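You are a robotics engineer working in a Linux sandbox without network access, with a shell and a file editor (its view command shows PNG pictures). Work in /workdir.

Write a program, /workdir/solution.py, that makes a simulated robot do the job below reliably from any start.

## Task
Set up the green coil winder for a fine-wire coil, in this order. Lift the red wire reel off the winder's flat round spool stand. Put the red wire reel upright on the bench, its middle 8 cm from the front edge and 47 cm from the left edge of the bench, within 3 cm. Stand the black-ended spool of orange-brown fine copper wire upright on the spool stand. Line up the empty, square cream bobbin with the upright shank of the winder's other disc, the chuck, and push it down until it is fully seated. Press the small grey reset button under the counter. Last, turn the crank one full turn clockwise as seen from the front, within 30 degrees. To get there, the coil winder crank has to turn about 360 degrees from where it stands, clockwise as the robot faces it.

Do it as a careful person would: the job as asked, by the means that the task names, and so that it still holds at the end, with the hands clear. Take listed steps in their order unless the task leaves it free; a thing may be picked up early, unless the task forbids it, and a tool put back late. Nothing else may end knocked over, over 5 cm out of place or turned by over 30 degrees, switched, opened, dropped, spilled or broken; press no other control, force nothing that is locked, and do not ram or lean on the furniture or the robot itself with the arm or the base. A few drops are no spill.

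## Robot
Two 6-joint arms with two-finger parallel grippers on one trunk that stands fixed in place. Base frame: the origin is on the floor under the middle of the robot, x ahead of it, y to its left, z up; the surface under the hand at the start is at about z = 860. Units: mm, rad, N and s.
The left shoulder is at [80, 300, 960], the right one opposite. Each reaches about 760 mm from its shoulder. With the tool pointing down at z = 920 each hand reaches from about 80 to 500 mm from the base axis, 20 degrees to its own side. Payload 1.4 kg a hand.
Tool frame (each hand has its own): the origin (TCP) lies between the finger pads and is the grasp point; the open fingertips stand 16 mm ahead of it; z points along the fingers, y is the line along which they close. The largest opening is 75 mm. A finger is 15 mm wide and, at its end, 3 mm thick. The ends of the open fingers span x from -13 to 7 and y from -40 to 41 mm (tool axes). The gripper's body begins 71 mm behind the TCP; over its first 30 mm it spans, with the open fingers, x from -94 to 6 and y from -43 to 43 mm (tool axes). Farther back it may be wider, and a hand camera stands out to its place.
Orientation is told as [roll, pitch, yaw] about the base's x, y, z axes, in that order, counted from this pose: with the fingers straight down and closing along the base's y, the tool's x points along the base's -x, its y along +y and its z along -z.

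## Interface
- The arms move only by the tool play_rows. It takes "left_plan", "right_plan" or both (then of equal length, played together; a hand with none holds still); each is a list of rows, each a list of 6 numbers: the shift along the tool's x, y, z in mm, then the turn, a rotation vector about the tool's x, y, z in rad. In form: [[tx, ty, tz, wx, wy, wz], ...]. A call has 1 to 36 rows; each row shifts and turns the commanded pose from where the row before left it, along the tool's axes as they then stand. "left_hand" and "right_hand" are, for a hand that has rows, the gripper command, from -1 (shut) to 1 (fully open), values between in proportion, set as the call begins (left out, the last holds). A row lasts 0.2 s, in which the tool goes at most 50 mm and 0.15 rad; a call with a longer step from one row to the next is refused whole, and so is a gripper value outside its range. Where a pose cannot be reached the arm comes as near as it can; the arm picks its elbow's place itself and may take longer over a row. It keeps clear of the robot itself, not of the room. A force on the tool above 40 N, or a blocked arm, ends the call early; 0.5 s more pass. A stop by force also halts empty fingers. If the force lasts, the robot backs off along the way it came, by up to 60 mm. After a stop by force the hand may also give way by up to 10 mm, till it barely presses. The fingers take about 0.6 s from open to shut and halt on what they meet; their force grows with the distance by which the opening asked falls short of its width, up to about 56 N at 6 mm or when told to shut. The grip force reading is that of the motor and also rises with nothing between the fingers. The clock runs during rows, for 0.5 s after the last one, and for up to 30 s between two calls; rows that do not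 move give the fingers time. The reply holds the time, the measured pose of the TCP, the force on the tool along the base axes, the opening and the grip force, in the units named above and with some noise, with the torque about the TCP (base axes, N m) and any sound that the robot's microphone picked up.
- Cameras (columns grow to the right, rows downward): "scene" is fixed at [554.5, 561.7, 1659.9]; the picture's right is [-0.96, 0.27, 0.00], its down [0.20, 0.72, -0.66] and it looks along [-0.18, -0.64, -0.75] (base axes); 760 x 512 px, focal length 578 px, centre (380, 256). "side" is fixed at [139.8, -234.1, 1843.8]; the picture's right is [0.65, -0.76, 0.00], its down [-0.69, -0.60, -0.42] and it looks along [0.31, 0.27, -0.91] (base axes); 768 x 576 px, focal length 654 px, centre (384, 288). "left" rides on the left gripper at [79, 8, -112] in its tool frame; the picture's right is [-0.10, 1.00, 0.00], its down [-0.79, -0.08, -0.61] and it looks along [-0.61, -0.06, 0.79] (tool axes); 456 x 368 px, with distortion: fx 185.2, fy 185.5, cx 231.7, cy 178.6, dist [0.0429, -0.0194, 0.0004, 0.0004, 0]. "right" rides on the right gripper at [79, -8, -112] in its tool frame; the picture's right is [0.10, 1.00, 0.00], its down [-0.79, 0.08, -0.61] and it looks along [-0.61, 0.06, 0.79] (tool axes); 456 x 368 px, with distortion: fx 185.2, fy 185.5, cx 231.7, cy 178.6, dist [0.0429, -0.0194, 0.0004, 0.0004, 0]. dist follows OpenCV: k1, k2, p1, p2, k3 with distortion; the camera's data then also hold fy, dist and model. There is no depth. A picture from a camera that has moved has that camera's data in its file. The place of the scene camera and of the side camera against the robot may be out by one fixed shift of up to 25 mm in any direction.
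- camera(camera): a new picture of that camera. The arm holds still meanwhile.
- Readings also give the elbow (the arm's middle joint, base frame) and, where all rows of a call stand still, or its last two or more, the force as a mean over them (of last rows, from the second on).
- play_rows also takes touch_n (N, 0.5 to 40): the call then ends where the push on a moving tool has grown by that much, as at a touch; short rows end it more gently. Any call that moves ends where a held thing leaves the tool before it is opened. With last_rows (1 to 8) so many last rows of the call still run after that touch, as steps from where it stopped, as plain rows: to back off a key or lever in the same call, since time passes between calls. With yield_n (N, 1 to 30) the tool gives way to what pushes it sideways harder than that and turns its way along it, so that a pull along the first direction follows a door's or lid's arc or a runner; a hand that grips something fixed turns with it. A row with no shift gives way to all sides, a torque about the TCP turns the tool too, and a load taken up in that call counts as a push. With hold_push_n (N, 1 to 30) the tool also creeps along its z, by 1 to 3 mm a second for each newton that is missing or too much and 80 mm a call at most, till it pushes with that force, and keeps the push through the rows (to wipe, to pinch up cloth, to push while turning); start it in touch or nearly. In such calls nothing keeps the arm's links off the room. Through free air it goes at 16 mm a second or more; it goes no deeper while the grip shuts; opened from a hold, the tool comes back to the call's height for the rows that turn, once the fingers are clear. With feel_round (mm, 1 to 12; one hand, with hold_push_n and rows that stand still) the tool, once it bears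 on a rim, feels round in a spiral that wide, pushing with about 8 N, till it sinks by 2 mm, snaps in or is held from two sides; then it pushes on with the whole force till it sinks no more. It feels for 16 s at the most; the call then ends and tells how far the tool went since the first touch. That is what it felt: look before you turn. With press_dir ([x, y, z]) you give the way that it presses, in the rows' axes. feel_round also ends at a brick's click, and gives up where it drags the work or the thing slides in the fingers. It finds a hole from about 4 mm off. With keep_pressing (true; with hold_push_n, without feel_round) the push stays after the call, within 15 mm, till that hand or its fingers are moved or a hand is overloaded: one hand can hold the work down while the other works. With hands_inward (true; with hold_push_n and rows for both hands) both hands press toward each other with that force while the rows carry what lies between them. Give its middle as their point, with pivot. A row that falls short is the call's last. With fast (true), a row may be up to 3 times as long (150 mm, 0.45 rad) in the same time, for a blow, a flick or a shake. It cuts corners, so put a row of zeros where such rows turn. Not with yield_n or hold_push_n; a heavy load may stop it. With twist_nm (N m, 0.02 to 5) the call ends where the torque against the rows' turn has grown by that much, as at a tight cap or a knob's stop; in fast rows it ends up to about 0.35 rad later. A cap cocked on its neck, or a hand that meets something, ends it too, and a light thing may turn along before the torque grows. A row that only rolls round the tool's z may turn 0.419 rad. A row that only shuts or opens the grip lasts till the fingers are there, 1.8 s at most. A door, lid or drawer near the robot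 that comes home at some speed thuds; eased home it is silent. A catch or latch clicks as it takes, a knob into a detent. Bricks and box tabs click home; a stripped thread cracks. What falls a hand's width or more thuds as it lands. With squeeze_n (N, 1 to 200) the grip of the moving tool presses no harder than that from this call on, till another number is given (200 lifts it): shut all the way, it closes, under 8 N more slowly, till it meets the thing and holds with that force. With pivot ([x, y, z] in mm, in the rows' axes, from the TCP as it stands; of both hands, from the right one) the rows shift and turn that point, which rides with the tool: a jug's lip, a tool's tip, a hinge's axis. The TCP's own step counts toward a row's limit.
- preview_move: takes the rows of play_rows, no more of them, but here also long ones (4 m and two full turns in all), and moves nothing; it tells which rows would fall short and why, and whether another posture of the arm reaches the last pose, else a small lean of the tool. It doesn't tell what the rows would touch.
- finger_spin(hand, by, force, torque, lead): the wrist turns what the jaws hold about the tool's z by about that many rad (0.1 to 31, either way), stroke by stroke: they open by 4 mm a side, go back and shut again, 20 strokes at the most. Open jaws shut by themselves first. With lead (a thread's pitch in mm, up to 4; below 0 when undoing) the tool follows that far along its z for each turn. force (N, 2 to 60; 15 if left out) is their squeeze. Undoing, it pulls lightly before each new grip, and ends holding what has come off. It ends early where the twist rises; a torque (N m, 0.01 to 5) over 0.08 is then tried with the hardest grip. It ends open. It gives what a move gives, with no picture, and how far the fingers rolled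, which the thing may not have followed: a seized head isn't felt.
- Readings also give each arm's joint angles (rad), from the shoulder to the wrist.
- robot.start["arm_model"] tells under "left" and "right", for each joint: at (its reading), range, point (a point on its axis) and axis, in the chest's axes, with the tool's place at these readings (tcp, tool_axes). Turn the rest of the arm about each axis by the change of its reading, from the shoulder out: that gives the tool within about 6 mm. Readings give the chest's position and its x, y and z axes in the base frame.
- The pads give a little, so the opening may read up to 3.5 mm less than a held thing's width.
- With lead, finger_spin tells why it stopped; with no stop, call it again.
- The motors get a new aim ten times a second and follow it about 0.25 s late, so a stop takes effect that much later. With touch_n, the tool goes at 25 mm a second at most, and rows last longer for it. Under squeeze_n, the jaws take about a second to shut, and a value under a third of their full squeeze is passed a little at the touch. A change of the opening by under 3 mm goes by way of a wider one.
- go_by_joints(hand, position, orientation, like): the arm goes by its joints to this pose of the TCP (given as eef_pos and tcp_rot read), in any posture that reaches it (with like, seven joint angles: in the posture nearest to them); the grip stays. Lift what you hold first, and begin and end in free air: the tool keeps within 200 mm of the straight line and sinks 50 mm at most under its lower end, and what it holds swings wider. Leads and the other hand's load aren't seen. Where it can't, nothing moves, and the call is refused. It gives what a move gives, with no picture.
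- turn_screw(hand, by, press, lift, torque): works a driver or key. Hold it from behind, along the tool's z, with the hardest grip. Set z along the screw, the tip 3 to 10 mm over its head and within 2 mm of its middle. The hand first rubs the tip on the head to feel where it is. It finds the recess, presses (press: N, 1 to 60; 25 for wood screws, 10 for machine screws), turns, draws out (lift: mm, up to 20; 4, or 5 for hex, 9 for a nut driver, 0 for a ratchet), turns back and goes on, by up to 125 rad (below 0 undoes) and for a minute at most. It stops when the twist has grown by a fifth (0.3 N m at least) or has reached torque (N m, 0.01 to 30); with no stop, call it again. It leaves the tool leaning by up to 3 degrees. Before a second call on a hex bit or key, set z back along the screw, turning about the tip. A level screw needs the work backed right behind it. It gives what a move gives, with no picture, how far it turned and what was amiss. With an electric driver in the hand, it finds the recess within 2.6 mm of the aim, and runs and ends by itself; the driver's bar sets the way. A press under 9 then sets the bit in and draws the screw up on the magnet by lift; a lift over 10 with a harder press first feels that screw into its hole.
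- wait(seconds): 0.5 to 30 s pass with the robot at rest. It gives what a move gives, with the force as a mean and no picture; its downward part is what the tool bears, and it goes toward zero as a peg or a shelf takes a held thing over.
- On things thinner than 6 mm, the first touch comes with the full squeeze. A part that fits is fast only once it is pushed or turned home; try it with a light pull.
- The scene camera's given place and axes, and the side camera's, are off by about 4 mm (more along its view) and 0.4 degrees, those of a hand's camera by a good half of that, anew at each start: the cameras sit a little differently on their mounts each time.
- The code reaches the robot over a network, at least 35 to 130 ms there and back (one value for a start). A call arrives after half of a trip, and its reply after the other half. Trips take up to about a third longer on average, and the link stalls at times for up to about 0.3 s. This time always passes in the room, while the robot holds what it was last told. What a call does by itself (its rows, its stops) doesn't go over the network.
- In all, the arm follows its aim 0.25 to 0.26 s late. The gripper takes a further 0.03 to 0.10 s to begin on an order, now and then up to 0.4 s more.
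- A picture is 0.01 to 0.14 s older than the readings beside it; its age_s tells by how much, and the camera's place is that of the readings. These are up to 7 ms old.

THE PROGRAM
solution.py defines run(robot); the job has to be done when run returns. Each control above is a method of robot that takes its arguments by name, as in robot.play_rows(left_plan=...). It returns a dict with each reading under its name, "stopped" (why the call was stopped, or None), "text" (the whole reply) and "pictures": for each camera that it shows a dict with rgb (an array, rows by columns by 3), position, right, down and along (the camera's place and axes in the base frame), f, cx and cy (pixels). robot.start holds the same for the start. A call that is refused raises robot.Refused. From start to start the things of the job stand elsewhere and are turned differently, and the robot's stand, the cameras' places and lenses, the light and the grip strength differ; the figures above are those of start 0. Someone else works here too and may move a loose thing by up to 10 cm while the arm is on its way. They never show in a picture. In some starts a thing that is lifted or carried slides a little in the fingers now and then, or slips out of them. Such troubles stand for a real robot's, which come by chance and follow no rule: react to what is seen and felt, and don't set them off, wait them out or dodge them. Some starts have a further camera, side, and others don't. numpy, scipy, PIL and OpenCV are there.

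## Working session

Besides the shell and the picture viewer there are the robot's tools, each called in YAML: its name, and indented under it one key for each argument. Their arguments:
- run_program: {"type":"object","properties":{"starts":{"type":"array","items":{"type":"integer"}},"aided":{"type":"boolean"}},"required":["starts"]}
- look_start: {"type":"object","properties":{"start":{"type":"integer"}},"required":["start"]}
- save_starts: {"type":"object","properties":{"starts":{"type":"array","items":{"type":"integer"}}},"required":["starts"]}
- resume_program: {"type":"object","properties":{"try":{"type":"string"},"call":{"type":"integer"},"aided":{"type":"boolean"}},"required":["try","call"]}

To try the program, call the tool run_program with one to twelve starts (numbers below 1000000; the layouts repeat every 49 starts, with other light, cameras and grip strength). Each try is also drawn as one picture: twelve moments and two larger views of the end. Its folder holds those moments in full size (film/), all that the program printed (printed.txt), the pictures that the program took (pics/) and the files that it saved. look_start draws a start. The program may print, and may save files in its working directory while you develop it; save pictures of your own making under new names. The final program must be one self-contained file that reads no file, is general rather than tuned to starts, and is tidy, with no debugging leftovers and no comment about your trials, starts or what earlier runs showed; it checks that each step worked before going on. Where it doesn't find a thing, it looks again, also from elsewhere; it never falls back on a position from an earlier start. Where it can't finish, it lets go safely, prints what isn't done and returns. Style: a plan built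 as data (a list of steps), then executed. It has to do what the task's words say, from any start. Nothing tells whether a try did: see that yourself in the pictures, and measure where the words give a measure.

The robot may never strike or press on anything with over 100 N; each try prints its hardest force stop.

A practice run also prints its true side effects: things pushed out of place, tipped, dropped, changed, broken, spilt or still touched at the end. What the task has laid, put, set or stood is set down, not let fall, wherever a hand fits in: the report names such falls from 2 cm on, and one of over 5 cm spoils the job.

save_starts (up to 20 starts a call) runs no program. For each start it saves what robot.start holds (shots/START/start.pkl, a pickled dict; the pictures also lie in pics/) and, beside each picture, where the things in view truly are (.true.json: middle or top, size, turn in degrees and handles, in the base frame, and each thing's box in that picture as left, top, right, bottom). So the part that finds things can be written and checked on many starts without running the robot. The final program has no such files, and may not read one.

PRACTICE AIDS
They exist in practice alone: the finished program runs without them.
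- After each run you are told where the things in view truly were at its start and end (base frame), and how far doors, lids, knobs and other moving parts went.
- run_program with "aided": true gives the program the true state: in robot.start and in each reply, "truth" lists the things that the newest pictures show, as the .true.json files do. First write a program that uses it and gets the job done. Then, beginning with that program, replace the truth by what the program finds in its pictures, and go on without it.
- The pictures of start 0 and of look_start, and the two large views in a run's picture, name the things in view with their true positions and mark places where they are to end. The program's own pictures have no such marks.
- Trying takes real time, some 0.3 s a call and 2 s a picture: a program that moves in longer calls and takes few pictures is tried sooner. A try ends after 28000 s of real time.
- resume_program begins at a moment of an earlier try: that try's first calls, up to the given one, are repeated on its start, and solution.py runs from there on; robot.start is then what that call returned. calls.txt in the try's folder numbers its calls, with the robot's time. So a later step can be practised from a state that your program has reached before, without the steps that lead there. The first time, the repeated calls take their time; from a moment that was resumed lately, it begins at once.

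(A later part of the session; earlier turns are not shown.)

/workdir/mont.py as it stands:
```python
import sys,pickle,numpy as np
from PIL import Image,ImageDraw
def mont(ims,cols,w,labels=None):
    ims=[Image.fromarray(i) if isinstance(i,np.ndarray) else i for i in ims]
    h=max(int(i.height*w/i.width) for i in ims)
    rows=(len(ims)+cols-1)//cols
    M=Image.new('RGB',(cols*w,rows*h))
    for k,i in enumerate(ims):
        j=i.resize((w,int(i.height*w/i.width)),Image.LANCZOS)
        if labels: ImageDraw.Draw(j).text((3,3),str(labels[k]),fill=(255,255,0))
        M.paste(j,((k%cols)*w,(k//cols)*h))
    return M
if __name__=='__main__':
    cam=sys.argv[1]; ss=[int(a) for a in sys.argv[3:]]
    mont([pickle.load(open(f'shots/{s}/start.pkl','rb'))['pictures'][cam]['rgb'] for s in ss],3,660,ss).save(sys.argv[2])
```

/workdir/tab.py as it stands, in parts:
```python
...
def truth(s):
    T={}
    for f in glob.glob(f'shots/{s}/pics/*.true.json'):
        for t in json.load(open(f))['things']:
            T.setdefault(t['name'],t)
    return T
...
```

View /workdir/v/m1.png

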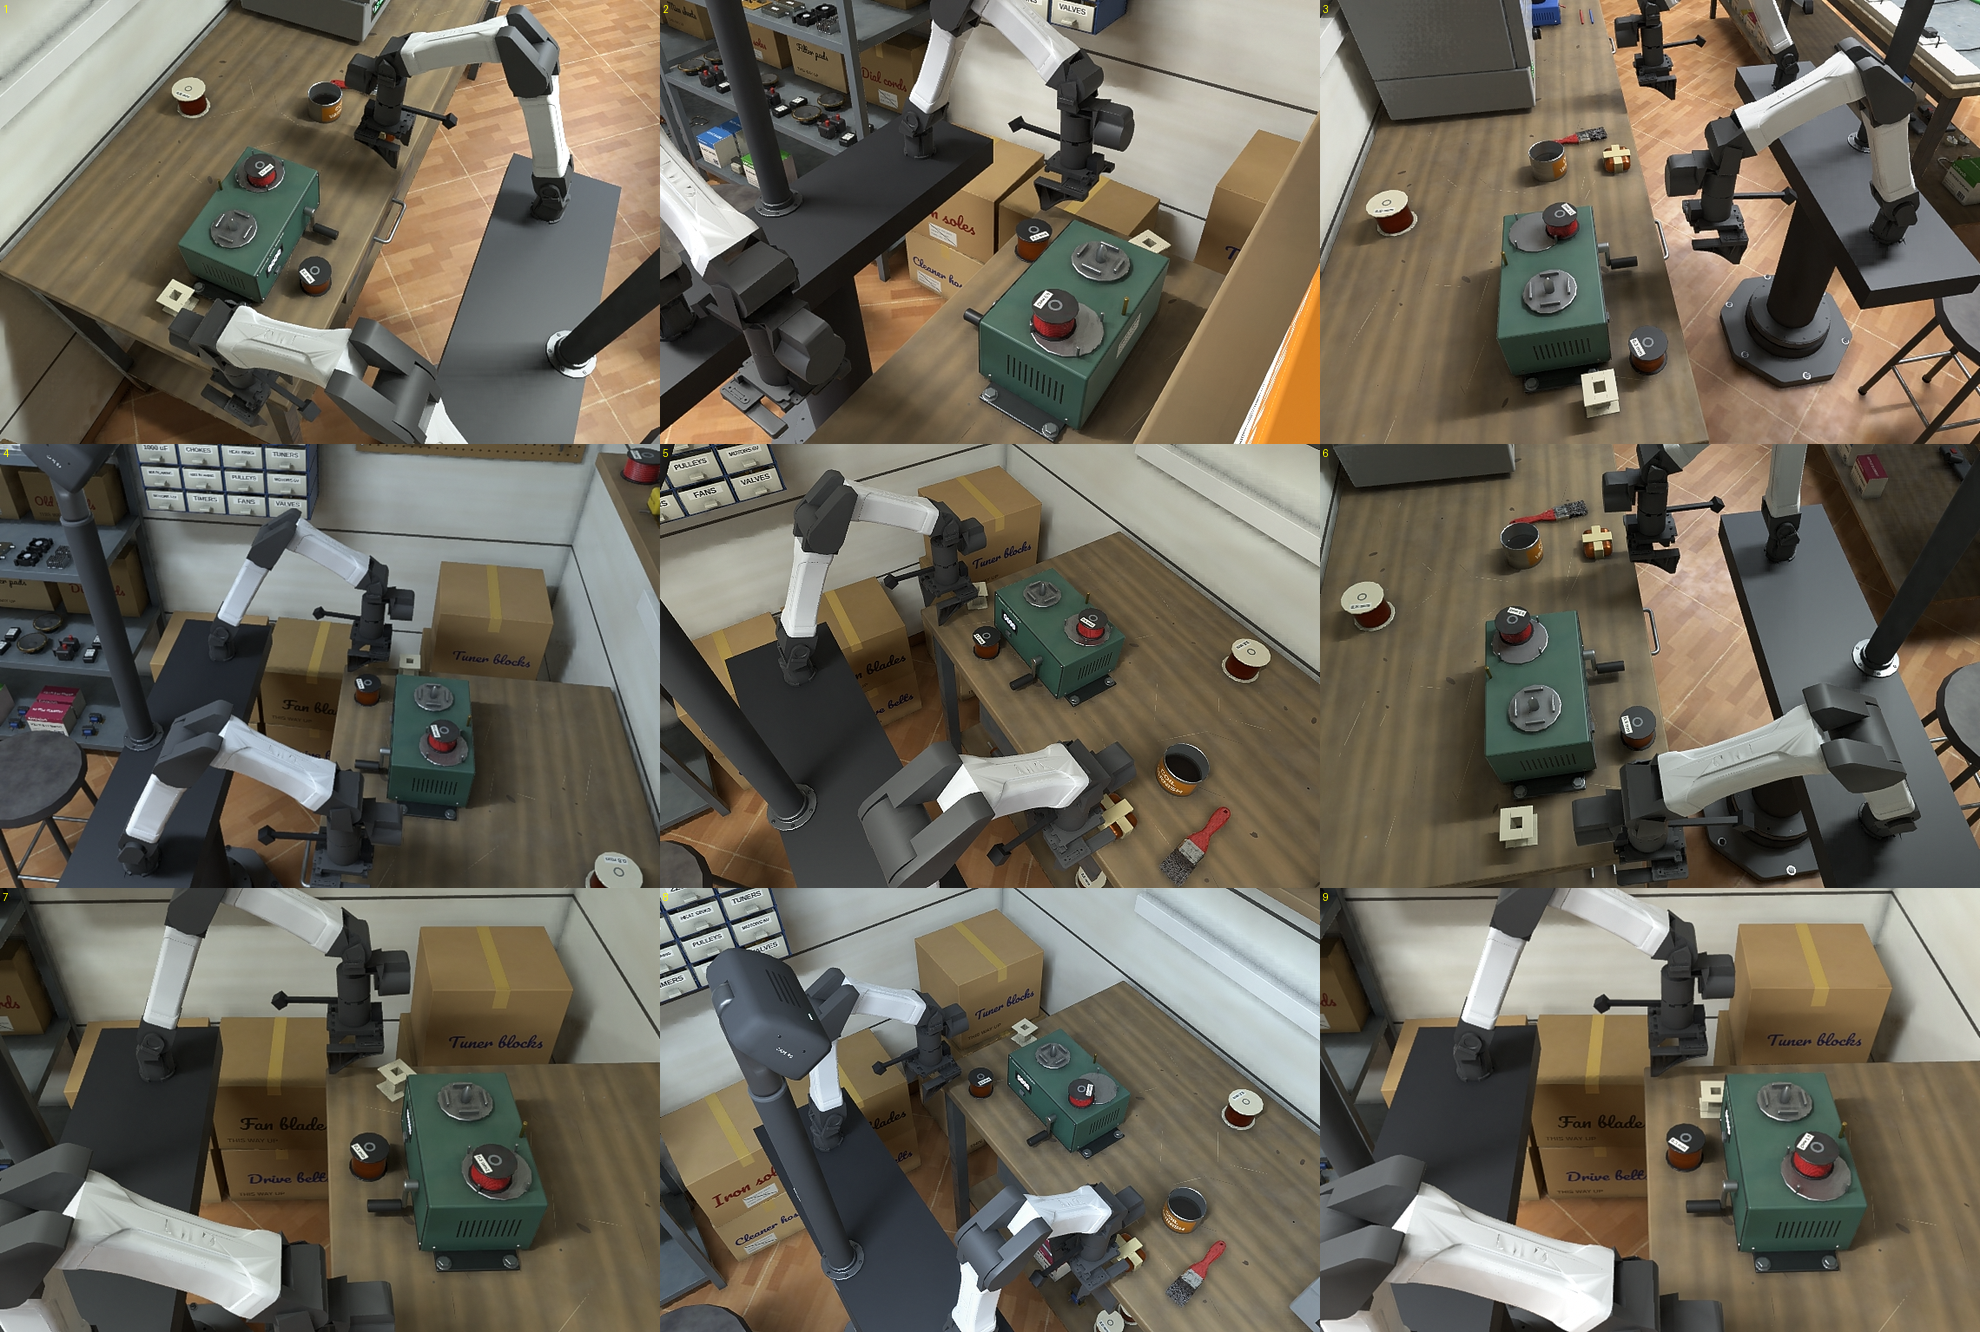

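View /workdir/v/m2.png

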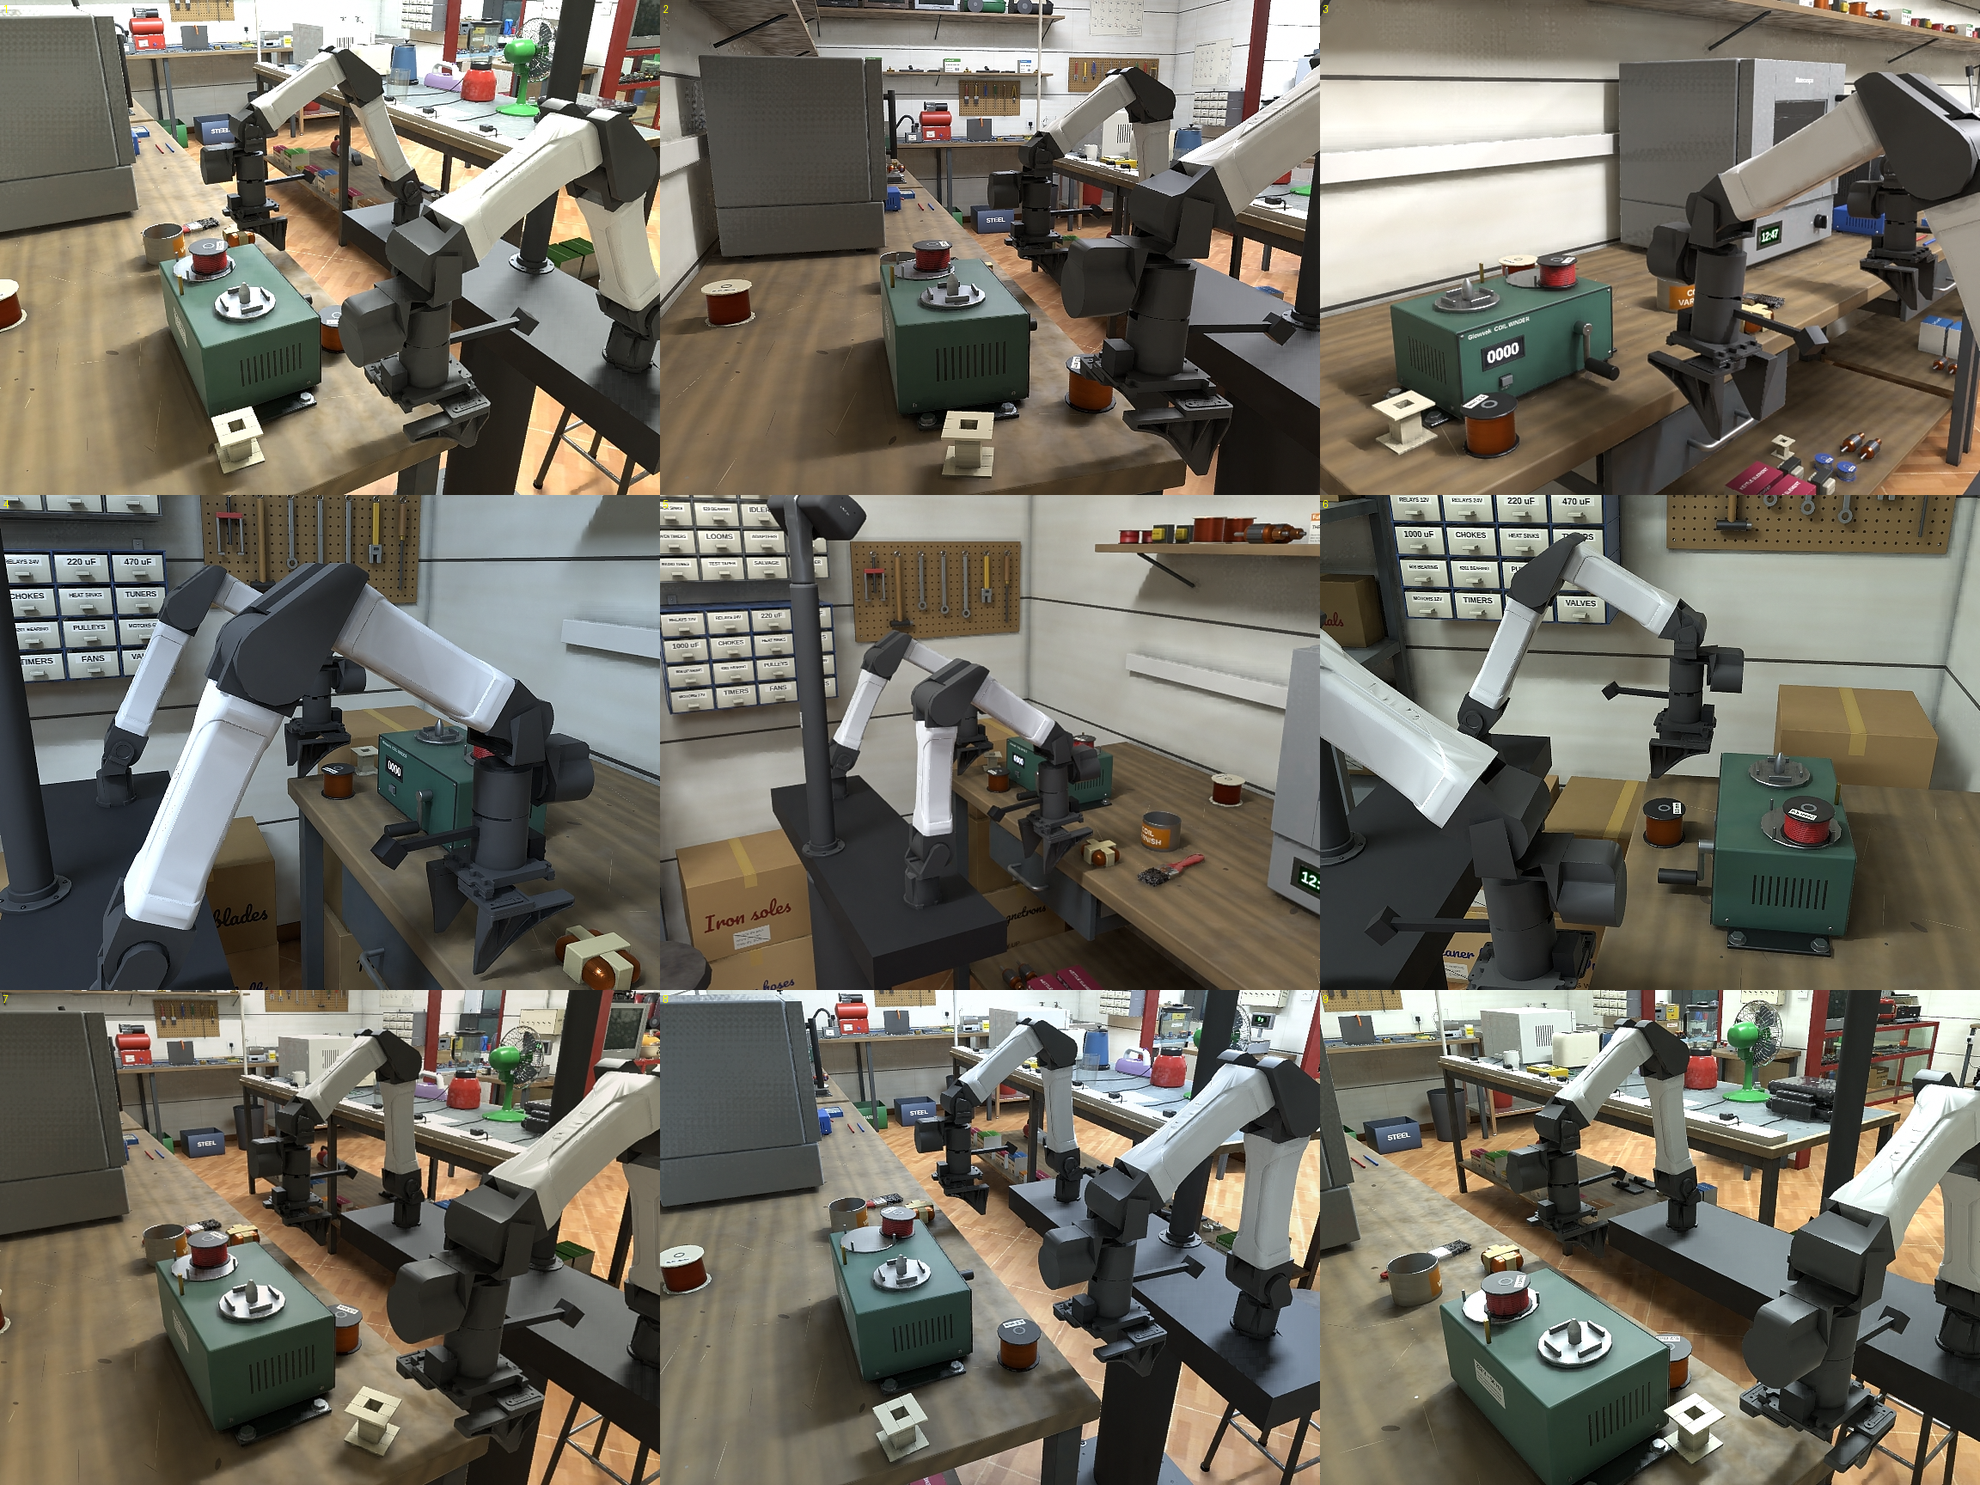

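```bash
cd /workdir; python3 - <<'E'
from tab import *
for s in range(49):
    T=truth(s); st=pickle.load(open(f'shots/{s}/start.pkl','rb'))
    g=lambda n,k:(np.array(T[n].get(k)) if n in T else None)
    c=g('winder chuck','top')
    r=lambda v: None if v is None else (v-c)[:2].astype(int).tolist()
    print(s,len(st['pictures']),'chuck',c[:2].astype(int).tolist(),g('winder chuck','yaw'),'reel-stand',(g('insulated wire reel','centre')-g('winder spool stand','top'))[:2].astype(int).tolist(),g('insulated wire reel','tilt'),'spool',r(g('fine copper wire spool','centre')),'bob',r(g('coil bobbin','centre')),g('coil bobbin','yaw'),'coil',r(g('new field coil','centre')),'L',int(st['left_eef_pos'][0]),int(st['left_eef_pos'][2]),'R',int(st['right_eef_pos'][0]), 'drw', r(g('winding bench left drawer','handles')[0]) if 'winding bench left drawer' in T else None)
print(truth(3)['winding bench'])
E
python3 - <<'E'
import pickle
from PIL import Image
from mont import mont
def crop(s,c,b): return Image.fromarray(pickle.load(open(f'shots/{s}/start.pkl','rb'))['pictures'][c]['rgb']).crop(b)
mont([crop(3,'side',(40,280,360,560)),crop(9,'side',(120,300,500,560)),crop(2,'side',(230,260,470,570)),crop(6,'side',(360,270,680,560))],2,950).save('v/m1.png')
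E
```

```text
0 4 chuck [590, 30] -90.0 reel-stand [-31, -2] 0 spool [-152, 58] bob [-4, 181] -95.0 coil [-58, -450] L 398 886 R 397 drw [-236, -280]
1 4 chuck [590, 80] -90.0 reel-stand [-8, 8] 0 spool [-152, -18] bob [62, 133] 87.0 coil [-133, -450] L 398 886 R 397 drw [-236, -280]
2 4 chuck [590, 80] -90.0 reel-stand [-16, -6] 0 spool [-158, 82] bob [17, 170] 72.0 coil [-135, -450] L 393 887 R 306 drw [-236, -280]
3 4 chuck [740, 430] -90.0 reel-stand [-45, 1] 0 spool [-142, 71] bob [-58, 130] 2.0 coil [-154, -450] L 396 885 R 399 drw [-236, -280]
4 4 chuck [590, 80] -90.0 reel-stand [-3, 11] 0 spool [-144, 105] bob [-47, 201] 91.0 coil [-69, -450] L 398 885 R 396 drw [-236, -280]
5 4 chuck [590, 130] -90.0 reel-stand [3, -6] 0 spool [-135, 15] bob [-73, 168] 158.0 coil [-148, -450] L 397 886 R 303 drw [-236, -280]
6 4 chuck [590, 80] -90.0 reel-stand [5, -18] 0 spool [-160, 12] bob [49, 153] 178.0 coil [-136, -450] L 397 885 R 305 drw [-236, -280]
7 4 chuck [590, 80] -90.0 reel-stand [-11, -9] 0 spool [-144, -25] bob [-82, 156] 32.0 coil [-148, -450] L 393 890 R 305 drw [-236, -280]
8 4 chuck [590, 130] -90.0 reel-stand [-49, -5] 8 spool [-143, 97] bob [55, 183] 9.0 coil [-147, -450] L 306 884 R 306 drw [-236, -280]
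9 4 chuck [590, 80] -90.0 reel-stand [-2, 15] 0 spool [-147, -5] bob [-87, 105] 88.0 coil [-135, -450] L 396 885 R 307 drw [-236, -280]
10 4 chuck [590, 180] -90.0 reel-stand [-66, -14] 5 spool [-166, 39] bob [-46, 178] 37.0 coil [-147, -450] L 305 885 R 306 drw [-236, -280]
11 4 chuck [590, -20] -90.0 reel-stand [-18, -1] 0 spool [-137, 22] bob [-61, 186] -50.0 coil [-136, -450] L 399 885 R 398 drw [-236, -280]
12 4 chuck [590, 30] -90.0 reel-stand [0, -19] 0 spool [-142, 62] bob [-41, 152] -174.0 coil [-100, -399] L 396 886 R 394 drw [-236, -280]
13 4 chuck [590, 80] -90.0 reel-stand [-11, 5] 0 spool [-180, 51] bob [135, 189] 172.0 coil [-55, -450] L 394 894 R 397 drw [-236, -280]
14 4 chuck [590, 80] -90.0 reel-stand [-41, -3] 0 spool [-134, 180] bob [-168, 87] -20.0 coil [-144, -450] L 307 885 R 307 drw [-236, -280]
15 4 chuck [590, -20] -90.0 reel-stand [-12, -9] 0 spool [-131, 112] bob [108, 171] 160.0 coil [-62, -450] L 397 886 R 399 drw [-236, -280]
16 4 chuck [590, 80] -90.0 reel-stand [20, -4] 0 spool [-156, 88] bob [51, 152] -130.0 coil [-129, -450] L 397 893 R 401 drw [-236, -280]
17 4 chuck [590, 80] -90.0 reel-stand [1, 19] 0 spool [-163, 101] bob [-2, 139] -61.0 coil [-100, -411] L 397 885 R 397 drw [-236, -280]
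18 4 chuck [590, -20] -90.0 reel-stand [-19, -1] 0 spool [-138, 86] bob [90, 198] -3.0 coil [-133, -450] L 397 886 R 398 drw [-236, -280]
19 4 chuck [540, 30] -90.0 reel-stand [-36, -1] 0 spool [-165, 147] bob [67, 194] -61.0 coil [-100, -404] L 398 885 R 305 drw [-236, -280]
20 4 chuck [590, 80] -90.0 reel-stand [-16, 7] 0 spool [-170, 171] bob [62, 181] -143.0 coil [-66, -450] L 307 885 R 397 drw [-236, -280]
21 4 chuck [590, -20] -90.0 reel-stand [6, 16] 0 spool [-154, 38] bob [74, 188] 160.0 coil [-100, -402] L 397 885 R 396 drw [-236, -280]
22 4 chuck [590, 80] -90.0 reel-stand [3, 53] 7 spool [-115, 74] bob [-9, 142] 136.0 coil [-100, -398] L 397 886 R 394 drw [-236, -280]
23 4 chuck [590, 80] -90.0 reel-stand [1, 20] 0 spool [-115, 60] bob [154, 125] -128.0 coil [-72, -450] L 398 886 R 397 drw [-236, -280]
24 4 chuck [540, 30] -90.0 reel-stand [9, 2] 0 spool [-119, 23] bob [15, 187] -93.0 coil [-100, -416] L 397 886 R 397 drw [-236, -280]
25 4 chuck [590, 130] -90.0 reel-stand [5, -12] 0 spool [-152, 158] bob [-22, 163] -97.0 coil [-156, -450] L 307 885 R 306 drw [-236, -280]
26 4 chuck [590, -20] -90.0 reel-stand [6, -14] 0 spool [-161, 171] bob [-21, 185] -170.0 coil [-72, -450] L 396 886 R 398 drw [-236, -280]
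27 4 chuck [590, 30] -90.0 reel-stand [16, -3] 0 spool [-146, 153] bob [-11, 136] -136.0 coil [-100, -416] L 398 886 R 399 drw [-236, -280]
28 4 chuck [590, 80] -90.0 reel-stand [-4, 18] 0 spool [-78, 189] bob [115, 121] 100.0 coil [-61, -450] L 397 886 R 398 drw [-236, -280]
29 4 chuck [590, 80] -90.0 reel-stand [12, 4] 0 spool [-117, 151] bob [87, 132] -7.0 coil [-53, -450] L 398 885 R 396 drw [-236, -280]
30 4 chuck [590, 130] -90.0 reel-stand [1, 45] 0 spool [-73, 187] bob [149, 185] 130.0 coil [-53, -450] L 397 886 R 398 drw [-236, -280]
31 4 chuck [590, 80] -90.0 reel-stand [11, 7] 0 spool [-119, 82] bob [-49, 178] 88.0 coil [-100, -411] L 396 886 R 398 drw [-236, -280]
32 4 chuck [590, 80] -90.0 reel-stand [-12, 7] 0 spool [-100, 157] bob [85, 112] -171.0 coil [-100, -410] L 398 884 R 399 drw [-236, -280]
33 4 chuck [590, 30] -90.0 reel-stand [8, 1] 0 spool [-115, 163] bob [82, 190] 9.0 coil [-73, -450] L 399 886 R 397 drw [-236, -280]
34 4 chuck [590, 80] -90.0 reel-stand [-3, 13] 0 spool [-130, 44] bob [76, 159] 60.0 coil [-100, -425] L 396 887 R 400 drw [-236, -280]
35 4 chuck [590, 80] -90.0 reel-stand [-6, 13] 0 spool [-130, 32] bob [-59, 134] 40.0 coil [-137, -450] L 397 884 R 303 drw [-236, -280]
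36 4 chuck [590, -20] -90.0 reel-stand [-24, 2] 0 spool [-134, -22] bob [134, 68] 54.0 coil [-61, -450] L 396 885 R 397 drw [-236, -280]
37 4 chuck [590, 80] -90.0 reel-stand [-6, -14] 0 spool [-137, 32] bob [-159, 112] -179.0 coil [-155, -450] L 398 885 R 306 drw [-236, -280]
38 4 chuck [590, 80] -90.0 reel-stand [-45, -4] 0 spool [-158, 112] bob [6, 150] 126.0 coil [-100, -399] L 393 891 R 398 drw [-236, -280]
39 4 chuck [590, -20] -90.0 reel-stand [13, 6] 0 spool [-148, 176] bob [-30, 147] -168.0 coil [-149, -450] L 396 885 R 396 drw [-236, -280]
40 4 chuck [590, -20] -90.0 reel-stand [-4, -18] 0 spool [-145, 32] bob [-22, 142] 47.0 coil [-100, -411] L 397 886 R 397 drw [-236, -280]
41 4 chuck [590, 130] -90.0 reel-stand [13, -8] 0 spool [-149, 91] bob [88, 160] 78.0 coil [-100, -410] L 305 885 R 399 drw [-236, -280]
42 4 chuck [590, 80] -90.0 reel-stand [-14, 6] 0 spool [-110, 153] bob [-20, 181] 80.0 coil [-100, -409] L 397 885 R 394 drw [-236, -280]
43 4 chuck [590, 80] -90.0 reel-stand [-14, 0] 0 spool [-150, 31] bob [107, 174] -34.0 coil [-78, -450] L 398 886 R 396 drw [-236, -280]
44 4 chuck [590, -20] -90.0 reel-stand [-45, 2] 0 spool [-161, 182] bob [-68, 137] 168.0 coil [-69, -450] L 396 886 R 394 drw [-236, -280]
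45 4 chuck [590, 80] -90.0 reel-stand [27, 2] 0 spool [-179, -5] bob [-172, 176] -27.0 coil [-137, -450] L 305 884 R 306 drw [-236, -280]
46 4 chuck [590, 30] -90.0 reel-stand [18, 3] 0 spool [-155, 135] bob [114, 130] -37.0 coil [-54, -450] L 397 886 R 397 drw [-236, -280]
47 4 chuck [590, 80] -90.0 reel-stand [-3, -10] 0 spool [-145, 177] bob [114, 129] 10.0 coil [-67, -450] L 306 885 R 398 drw [-236, -280]
48 4 chuck [590, 80] -90.0 reel-stand [-12, -1] 0 spool [-164, 150] bob [3, 158] -3.0 coil [-100, -411] L 305 886 R 397 drw [-236, -280]
{'name': 'winding bench', 'top': [860.0, -350.0, 860.0], 'size': [1960.0, 620.0], 'yaw': -90.0}
```

View /workdir/v/m1.png

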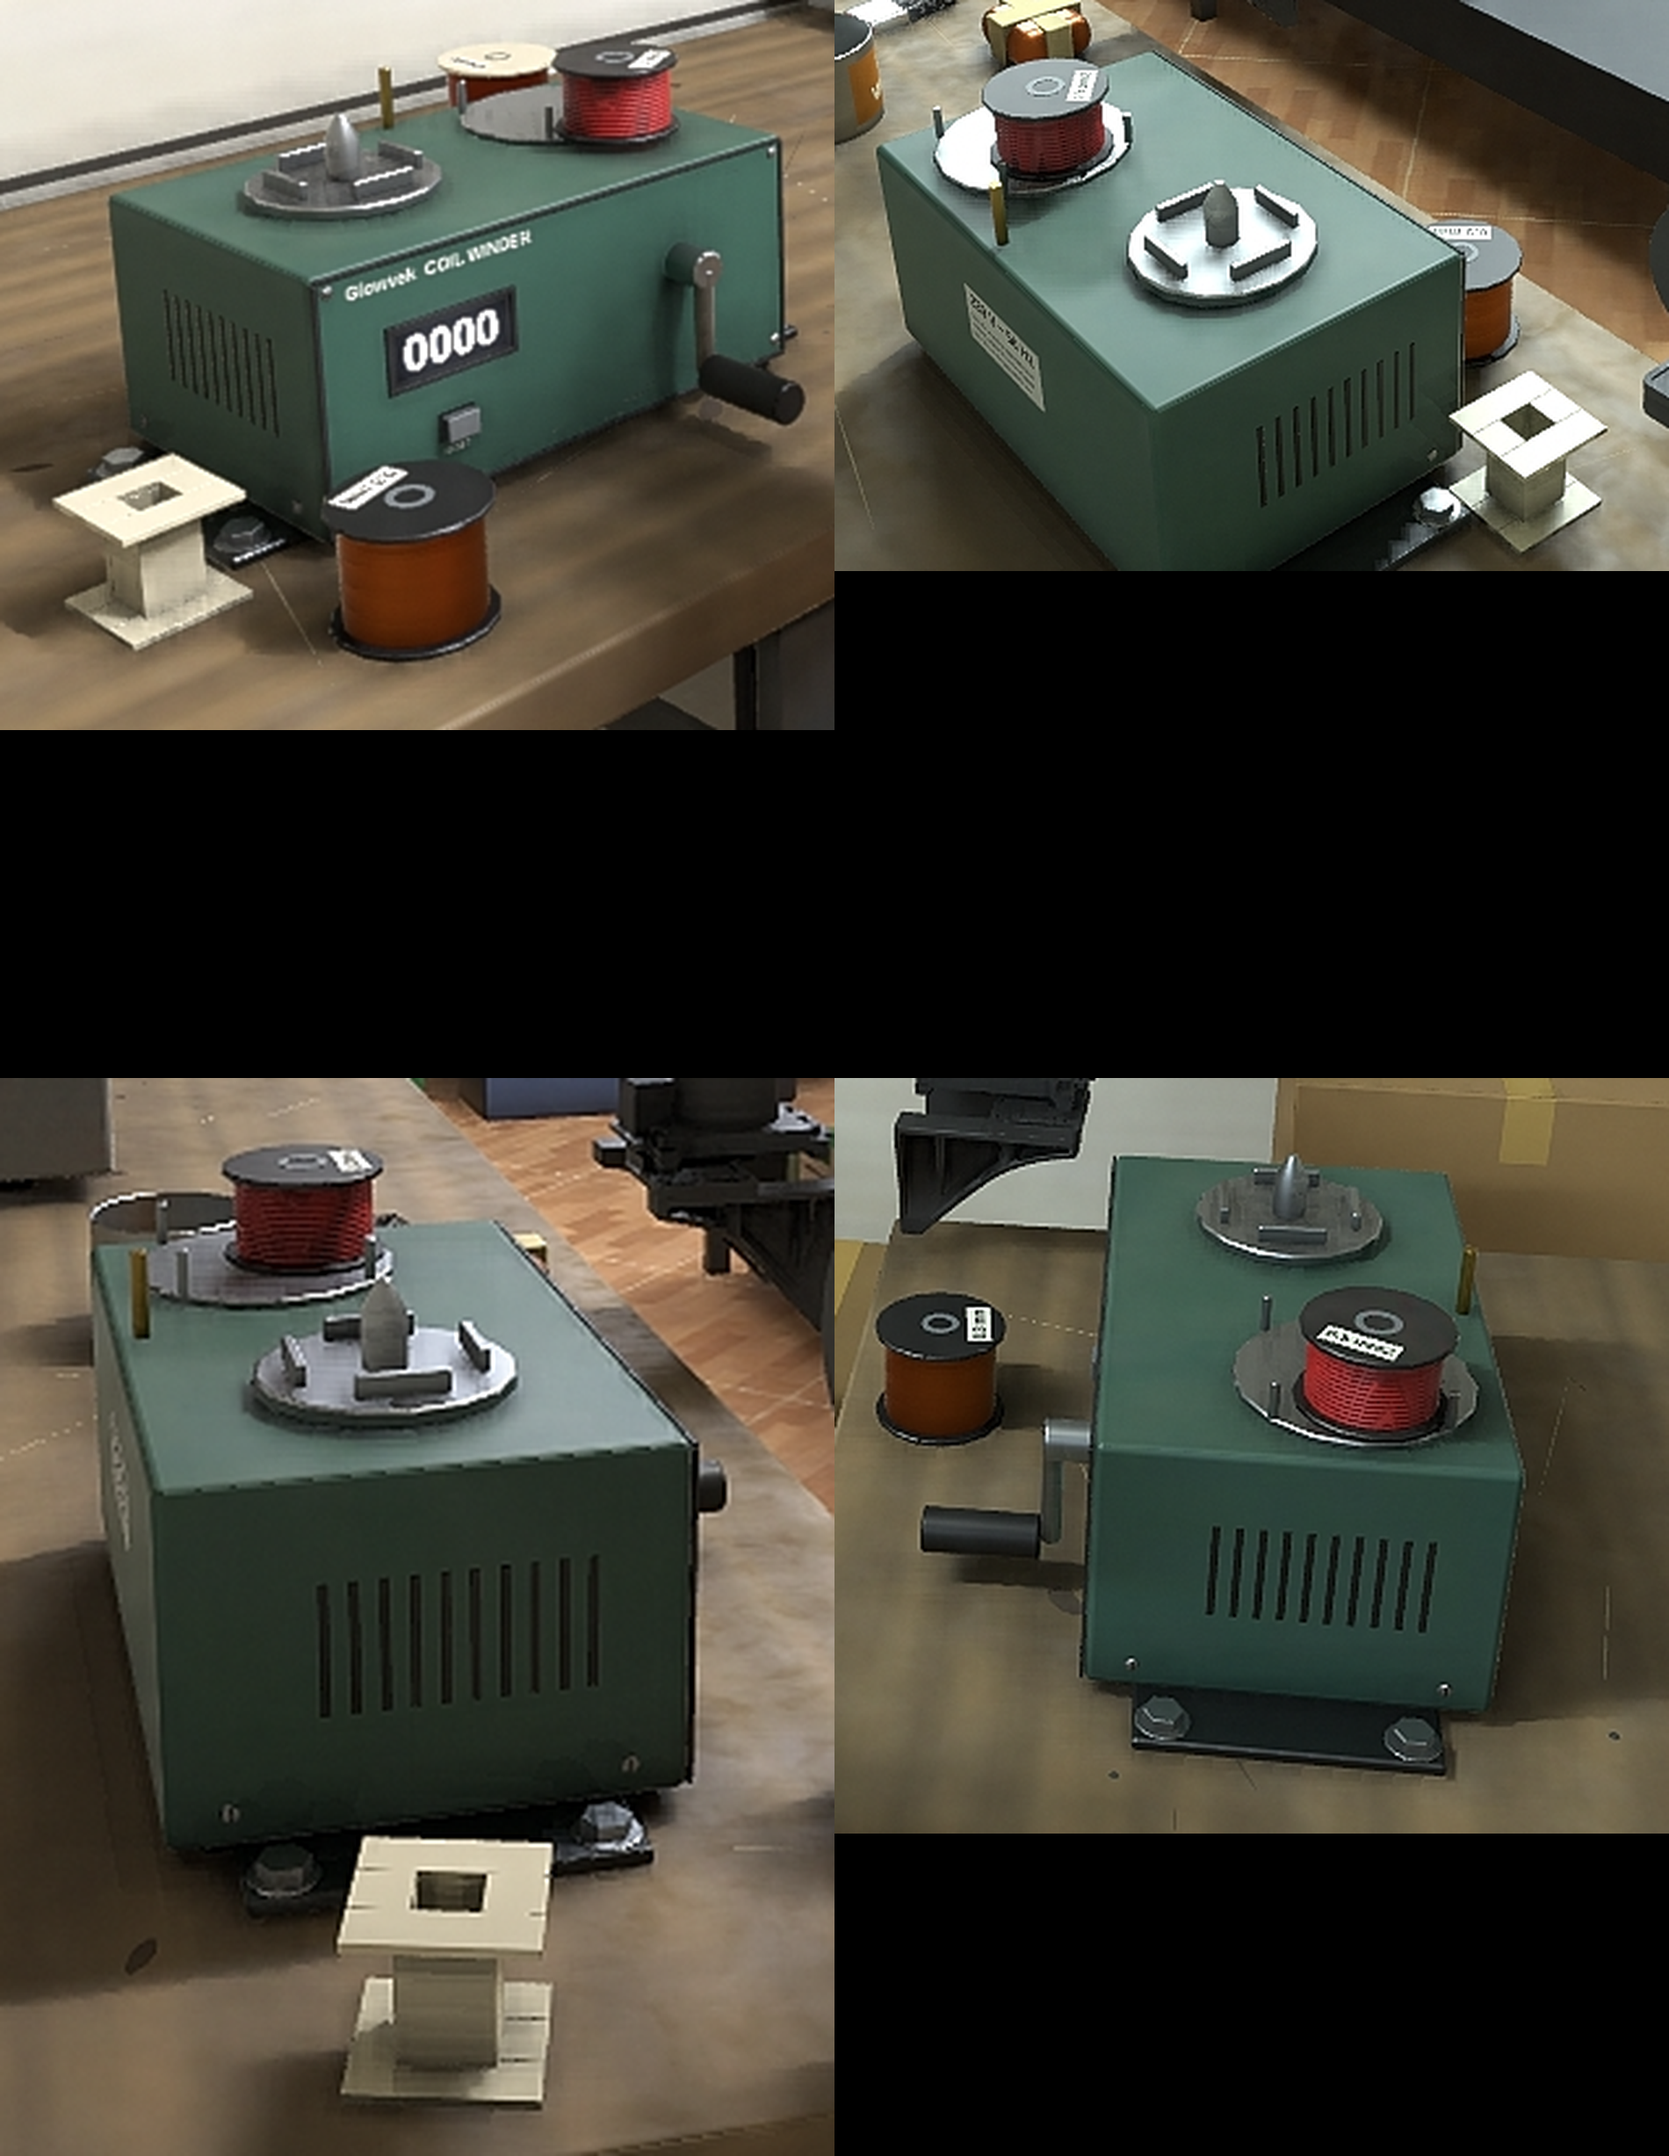

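```bash
cd /workdir
cat > kin.py <<'E'
import numpy as np
from scipy.spatial.transform import Rotation as Rot
DOWN=np.diag([-1.,1.,-1.])
def unit(v): v=np.asarray(v,float); return v/np.linalg.norm(v)
def rotv(v): return Rot.from_rotvec(v).as_matrix()
def logr(R): return Rot.from_matrix(R).as_rotvec()
def rpy2R(r): return Rot.from_euler('xyz',r).as_matrix()@DOWN
def R2rpy(R): return Rot.from_matrix(R@DOWN).as_euler('xyz')
def aim(az,tilt): return rotv([0,0,np.radians(az)])@rotv([0,-np.radians(tilt),0])@DOWN
class Chain:
    def __init__(s,start,hand):
        m=start['arm_model'][hand]; k=[0,1,3,4,5,6]
        c=np.array(start['chest position']); 
        s.q0=np.array(m['at'])[k]; s.lim=np.array(m['range'])[k]
        s.pt=np.array(m['point'])[k]+c; s.ax=np.array([unit(a) for a in np.array(m['axis'])[k]])
        s.tcp=np.array(m['tcp'])+c; u,_,v=np.linalg.svd(np.array(m['tool_axes']).T); s.R0=u@v
    def fk(s,q,full=False):
        R=np.eye(3); t=np.zeros(3); P=[];A=[]
        for i in range(6):
            p=R@s.pt[i]+t; a=R@s.ax[i]; P.append(p);A.append(a)
            Q=rotv(a*(q[i]-s.q0[i])); R=Q@R; t=Q@(t-p)+p
        if full: return R@s.tcp+t,R@s.R0,np.array(P),np.array(A)
        return R@s.tcp+t,R@s.R0
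    def ik(s,p,R,q=None,n=60):
        q=s.q0.copy() if q is None else np.array(q,float)
        for _ in range(n):
            p1,R1,P,A=s.fk(q,True)
            e=np.r_[p-p1,200*logr(R@R1.T)]
            if np.linalg.norm(e)<0.05: break
            J=np.vstack([np.cross(A,p1-P).T,200*A.T])
            d=np.linalg.solve(J.T@J+100*np.eye(6),J.T@e); d*=min(1,0.4/np.abs(d).max())
            q=np.clip(q+d,s.lim[:,0],s.lim[:,1]); q[2]=max(q[2],0.3)
        return q,np.linalg.norm(e)
E
python3 - <<'E'
from kin import *
import pickle
st=pickle.load(open('shots/0/start.pkl','rb'))
L=Chain(st,'left');Rr=Chain(st,'right')
np.set_printoptions(precision=2,suppress=True)
print(L.fk(L.q0),rpy2R(st['left_tcp_rot']))
for name,C,p in [('chuck80',L,[590,80,1062]),('chuck-20',L,[590,-20,1062]),('chuck-20R',Rr,[590,-20,1062]),('stand-155L',L,[610,-155,1040]),('stand-55L',L,[610,-55,1040]),('stand-55R',Rr,[610,-55,1030]),('stand45R',Rr,[610,45,1030]),('c3',L,[740,430,1062]),('s3',L,[760,295,1040])]:
    for az in (0,-30) if C is L else (0,30):
        print(name,az,[(t,round(C.ik(np.array(p,float),aim(az,t))[0][2],2),round(C.ik(np.array(p,float),aim(az,t))[1])) for t in (45,50,55,60,65,70,75,80)])
E
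```

```text
(array([398.8, 303.3, 886.3]), array([[-1.  ,  0.  ,  0.01],
       [ 0.  ,  1.  ,  0.01],
       [-0.01,  0.01, -1.  ]])) [[-1.   -0.    0.01]
 [ 0.    1.    0.01]
 [-0.01  0.01 -1.  ]]
chuck80 0 [(45, np.float64(0.3), 65), (50, np.float64(0.68), 0), (55, np.float64(0.95), 0), (60, np.float64(1.15), 0), (65, np.float64(1.31), 0), (70, np.float64(1.45), 0), (75, np.float64(1.57), 0), (80, np.float64(1.67), 0)]
chuck80 -30 [(45, np.float64(0.39), 0), (50, np.float64(0.83), 0), (55, np.float64(1.07), 0), (60, np.float64(1.25), 0), (65, np.float64(1.4), 0), (70, np.float64(1.53), 0), (75, np.float64(1.65), 0), (80, np.float64(1.75), 0)]
chuck-20 0 [(45, np.float64(0.3), 276), (50, np.float64(0.3), 253), (55, np.float64(0.3), 115), (60, np.float64(0.44), 0), (65, np.float64(0.82), 0), (70, np.float64(1.03), 0), (75, np.float64(1.19), 0), (80, np.float64(1.32), 0)]
chuck-20 -30 [(45, np.float64(0.3), 258), (50, np.float64(0.3), 104), (55, np.float64(0.58), 0), (60, np.float64(0.9), 0), (65, np.float64(1.11), 0), (70, np.float64(1.27), 0), (75, np.float64(1.41), 0), (80, np.float64(1.52), 0)]
chuck-20R 0 [(45, np.float64(0.3), 226), (50, np.float64(0.3), 108), (55, np.float64(0.52), 0), (60, np.float64(0.86), 0), (65, np.float64(1.07), 0), (70, np.float64(1.23), 0), (75, np.float64(1.37), 0), (80, np.float64(1.48), 0)]
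chuck-20R 30 [(45, np.float64(0.3), 138), (50, np.float64(0.45), 0), (55, np.float64(0.85), 0), (60, np.float64(1.08), 0), (65, np.float64(1.25), 0), (70, np.float64(1.4), 0), (75, np.float64(1.52), 0), (80, np.float64(1.63), 0)]
stand-155L 0 [(45, np.float64(0.3), 449), (50, np.float64(0.3), 438), (55, np.float64(0.3), 427), (60, np.float64(0.3), 416), (65, np.float64(0.3), 350), (70, np.float64(0.3), 254), (75, np.float64(0.3), 148), (80, np.float64(0.3), 63)]
stand-155L -30 [(45, np.float64(0.3), 437), (50, np.float64(0.3), 421), (55, np.float64(0.3), 405), (60, np.float64(0.3), 258), (65, np.float64(0.3), 212), (70, np.float64(0.3), 90), (75, np.float64(0.54), 0), (80, np.float64(0.8), 0)]
stand-55L 0 [(45, np.float64(0.3), 336), (50, np.float64(0.3), 318), (55, np.float64(0.3), 233), (60, np.float64(0.3), 133), (65, np.float64(0.3), 23), (70, np.float64(0.73), 0), (75, np.float64(0.94), 0), (80, np.float64(1.1), 0)]
stand-55L -30 [(45, np.float64(0.3), 321), (50, np.float64(0.3), 211), (55, np.float64(0.3), 94), (60, np.float64(0.6), 0), (65, np.float64(0.9), 0), (70, np.float64(1.09), 0), (75, np.float64(1.24), 0), (80, np.float64(1.36), 0)]
stand-55R 0 [(45, np.float64(0.3), 113), (50, np.float64(0.51), 0), (55, np.float64(0.86), 0), (60, np.float64(1.07), 0), (65, np.float64(1.24), 0), (70, np.float64(1.37), 0), (75, np.float64(1.49), 0), (80, np.float64(1.59), 0)]
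stand-55R 30 [(45, np.float64(0.3), 38), (50, np.float64(0.76), 0), (55, np.float64(1.01), 0), (60, np.float64(1.2), 0), (65, np.float64(1.35), 0), (70, np.float64(1.48), 0), (75, np.float64(1.6), 0), (80, np.float64(1.69), 0)]
stand45R 0 [(45, np.float64(0.3), 318), (50, np.float64(0.3), 299), (55, np.float64(0.3), 174), (60, np.float64(0.3), 75), (65, np.float64(0.6), 0), (70, np.float64(0.87), 0), (75, np.float64(1.05), 0), (80, np.float64(1.19), 0)]
stand45R 30 [(45, np.float64(0.3), 302), (50, np.float64(0.3), 157), (55, np.float64(0.3), 26), (60, np.float64(0.77), 0), (65, np.float64(1.0), 0), (70, np.float64(1.17), 0), (75, np.float64(1.31), 0), (80, np.float64(1.42), 0)]
c3 0 [(45, np.float64(0.3), 409), (50, np.float64(0.3), 392), (55, np.float64(0.3), 375), (60, np.float64(0.3), 223), (65, np.float64(0.3), 116), (70, np.float64(0.3), 10), (75, np.float64(0.75), 0), (80, np.float64(0.95), 0)]
c3 -30 [(45, np.float64(0.3), 423), (50, np.float64(0.3), 411), (55, np.float64(0.3), 399), (60, np.float64(0.3), 387), (65, np.float64(0.3), 319), (70, np.float64(0.3), 225), (75, np.float64(0.3), 191), (80, np.float64(0.3), 93)]
s3 0 [(45, np.float64(0.3), 410), (50, np.float64(0.3), 393), (55, np.float64(0.3), 312), (60, np.float64(0.3), 217), (65, np.float64(0.3), 103), (70, np.float64(0.52), 0), (75, np.float64(0.82), 0), (80, np.float64(0.99), 0)]
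s3 -30 [(45, np.float64(0.3), 419), (50, np.float64(0.3), 405), (55, np.float64(0.3), 391), (60, np.float64(0.3), 300), (65, np.float64(0.3), 219), (70, np.float64(0.3), 92), (75, np.float64(0.3), 42), (80, np.float64(0.64), 0)]
```

```bash
cd /workdir; cat > exph.py <<'E'
import pickle,os
np.set_printoptions(precision=2,suppress=True,linewidth=200)
LOG=[]
class H:
    def __init__(s,robot,hand):
        s.r=robot;s.h=hand;s.last=robot.start; s.p,s.R=s.read()
    def read(s): return np.array(s.last[s.h+'_eef_pos']),rpy2R(s.last[s.h+'_tcp_rot'])
    def rows(s,path,step=30,astep=0.12):
        rows=[];p,R=s.p,s.R
        for p1,R1 in path:
            p1=np.array(p1,float);w=logr(R.T@R1);d=p1-p
            n=max(1,int(np.ceil(max(np.linalg.norm(d)/step,np.linalg.norm(w)/astep))))
            for i in range(n):
                rows.append([float(x) for x in np.r_[R.T@d/n,w/n]]);R=R@rotv(w/n)
            p=p1
        return rows,p,R
    def play(s,rows,**kw):
        s.last=s.r.play_rows(**{s.h+'_plan':rows},**kw)
        return s.last
    def show(s,tag=''):
        p,R=s.read();l=s.last
        print(tag,s.h,'t',l['time_s'],'cmd',s.p,'err',p-s.p,'rot',np.degrees(logr(R@s.R.T)),'F',l[s.h+'_ft_force'],'M',l[s.h+'_moment'],'w',l[s.h+'_width'],l[s.h+'_grip_force'],'stop',l['stopped'])
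    def go(s,p,R=None,step=30,tag='',**kw):
        rows,s.p,s.R=s.rows([(p,s.R if R is None else R)],step)
        for i in range(0,len(rows),36): s.play(rows[i:i+36],**kw)
        s.show(tag)
    def grip(s,v,n=1,**kw):
        s.play([[0]*6]*n,**{s.h+'_hand':v},**kw); s.show('grip')
    def pic(s,cam=None,tag=''):
        r=s.r.camera(camera=cam or s.h); LOG.append((tag,s.h,r)); return r
def truth(robot):
    return {t['name']:t for t in robot.start['truth']}
def save(robot):
    pickle.dump((robot.start,LOG),open('log.pkl','wb'))
E
cat > e1.py <<'E'
def run(robot):
    print(os.getcwd(),os.listdir('.'),[a for a in dir(robot) if a[0]!='_'])
    print(type(robot.start['truth']),str(robot.start['truth'])[:300])
    L=H(robot,'left');R=H(robot,'right')
    L.go(L.p+[-60,0,150]); print(L.last['text']); print(L.last.keys(), list(L.last.get('pictures',{})))
    R.go(R.p+[-60,0,150])
    L.go(L.p); L.go(L.p)
    L.go([420,200,1080],aim(0,45)); L.pic(); print(LOG[-1][2]['text'],LOG[-1][2].keys())
    L.go([440,30,1080],aim(0,30)); L.pic()
    L.go([500,30,1080],aim(0,58)); L.pic()
    L.go([590,30,1080],aim(0,60)); L.pic();L.pic('scene');L.pic('side')
    L.go([450,30,980],aim(0,60)); L.pic()
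    L.go([450,211,980],aim(0,60)); L.pic()
    L.go([540,211,940],aim(0,55)); L.pic()
    L.go([400,300,1050],aim(0,30)); L.pic()
    R.go([420,-150,1080],aim(0,30)); R.pic()
    R.go([520,-107,1060],aim(15,55)); R.pic()
    R.go([400,-90,1000],aim(0,55)); R.pic()
    R.go([400,-90,900],aim(0,55)); R.pic();R.pic('scene');R.pic('side')
    save(robot)
E
cat kin.py exph.py e1.py > solution.py
```

```text
(no output)
```

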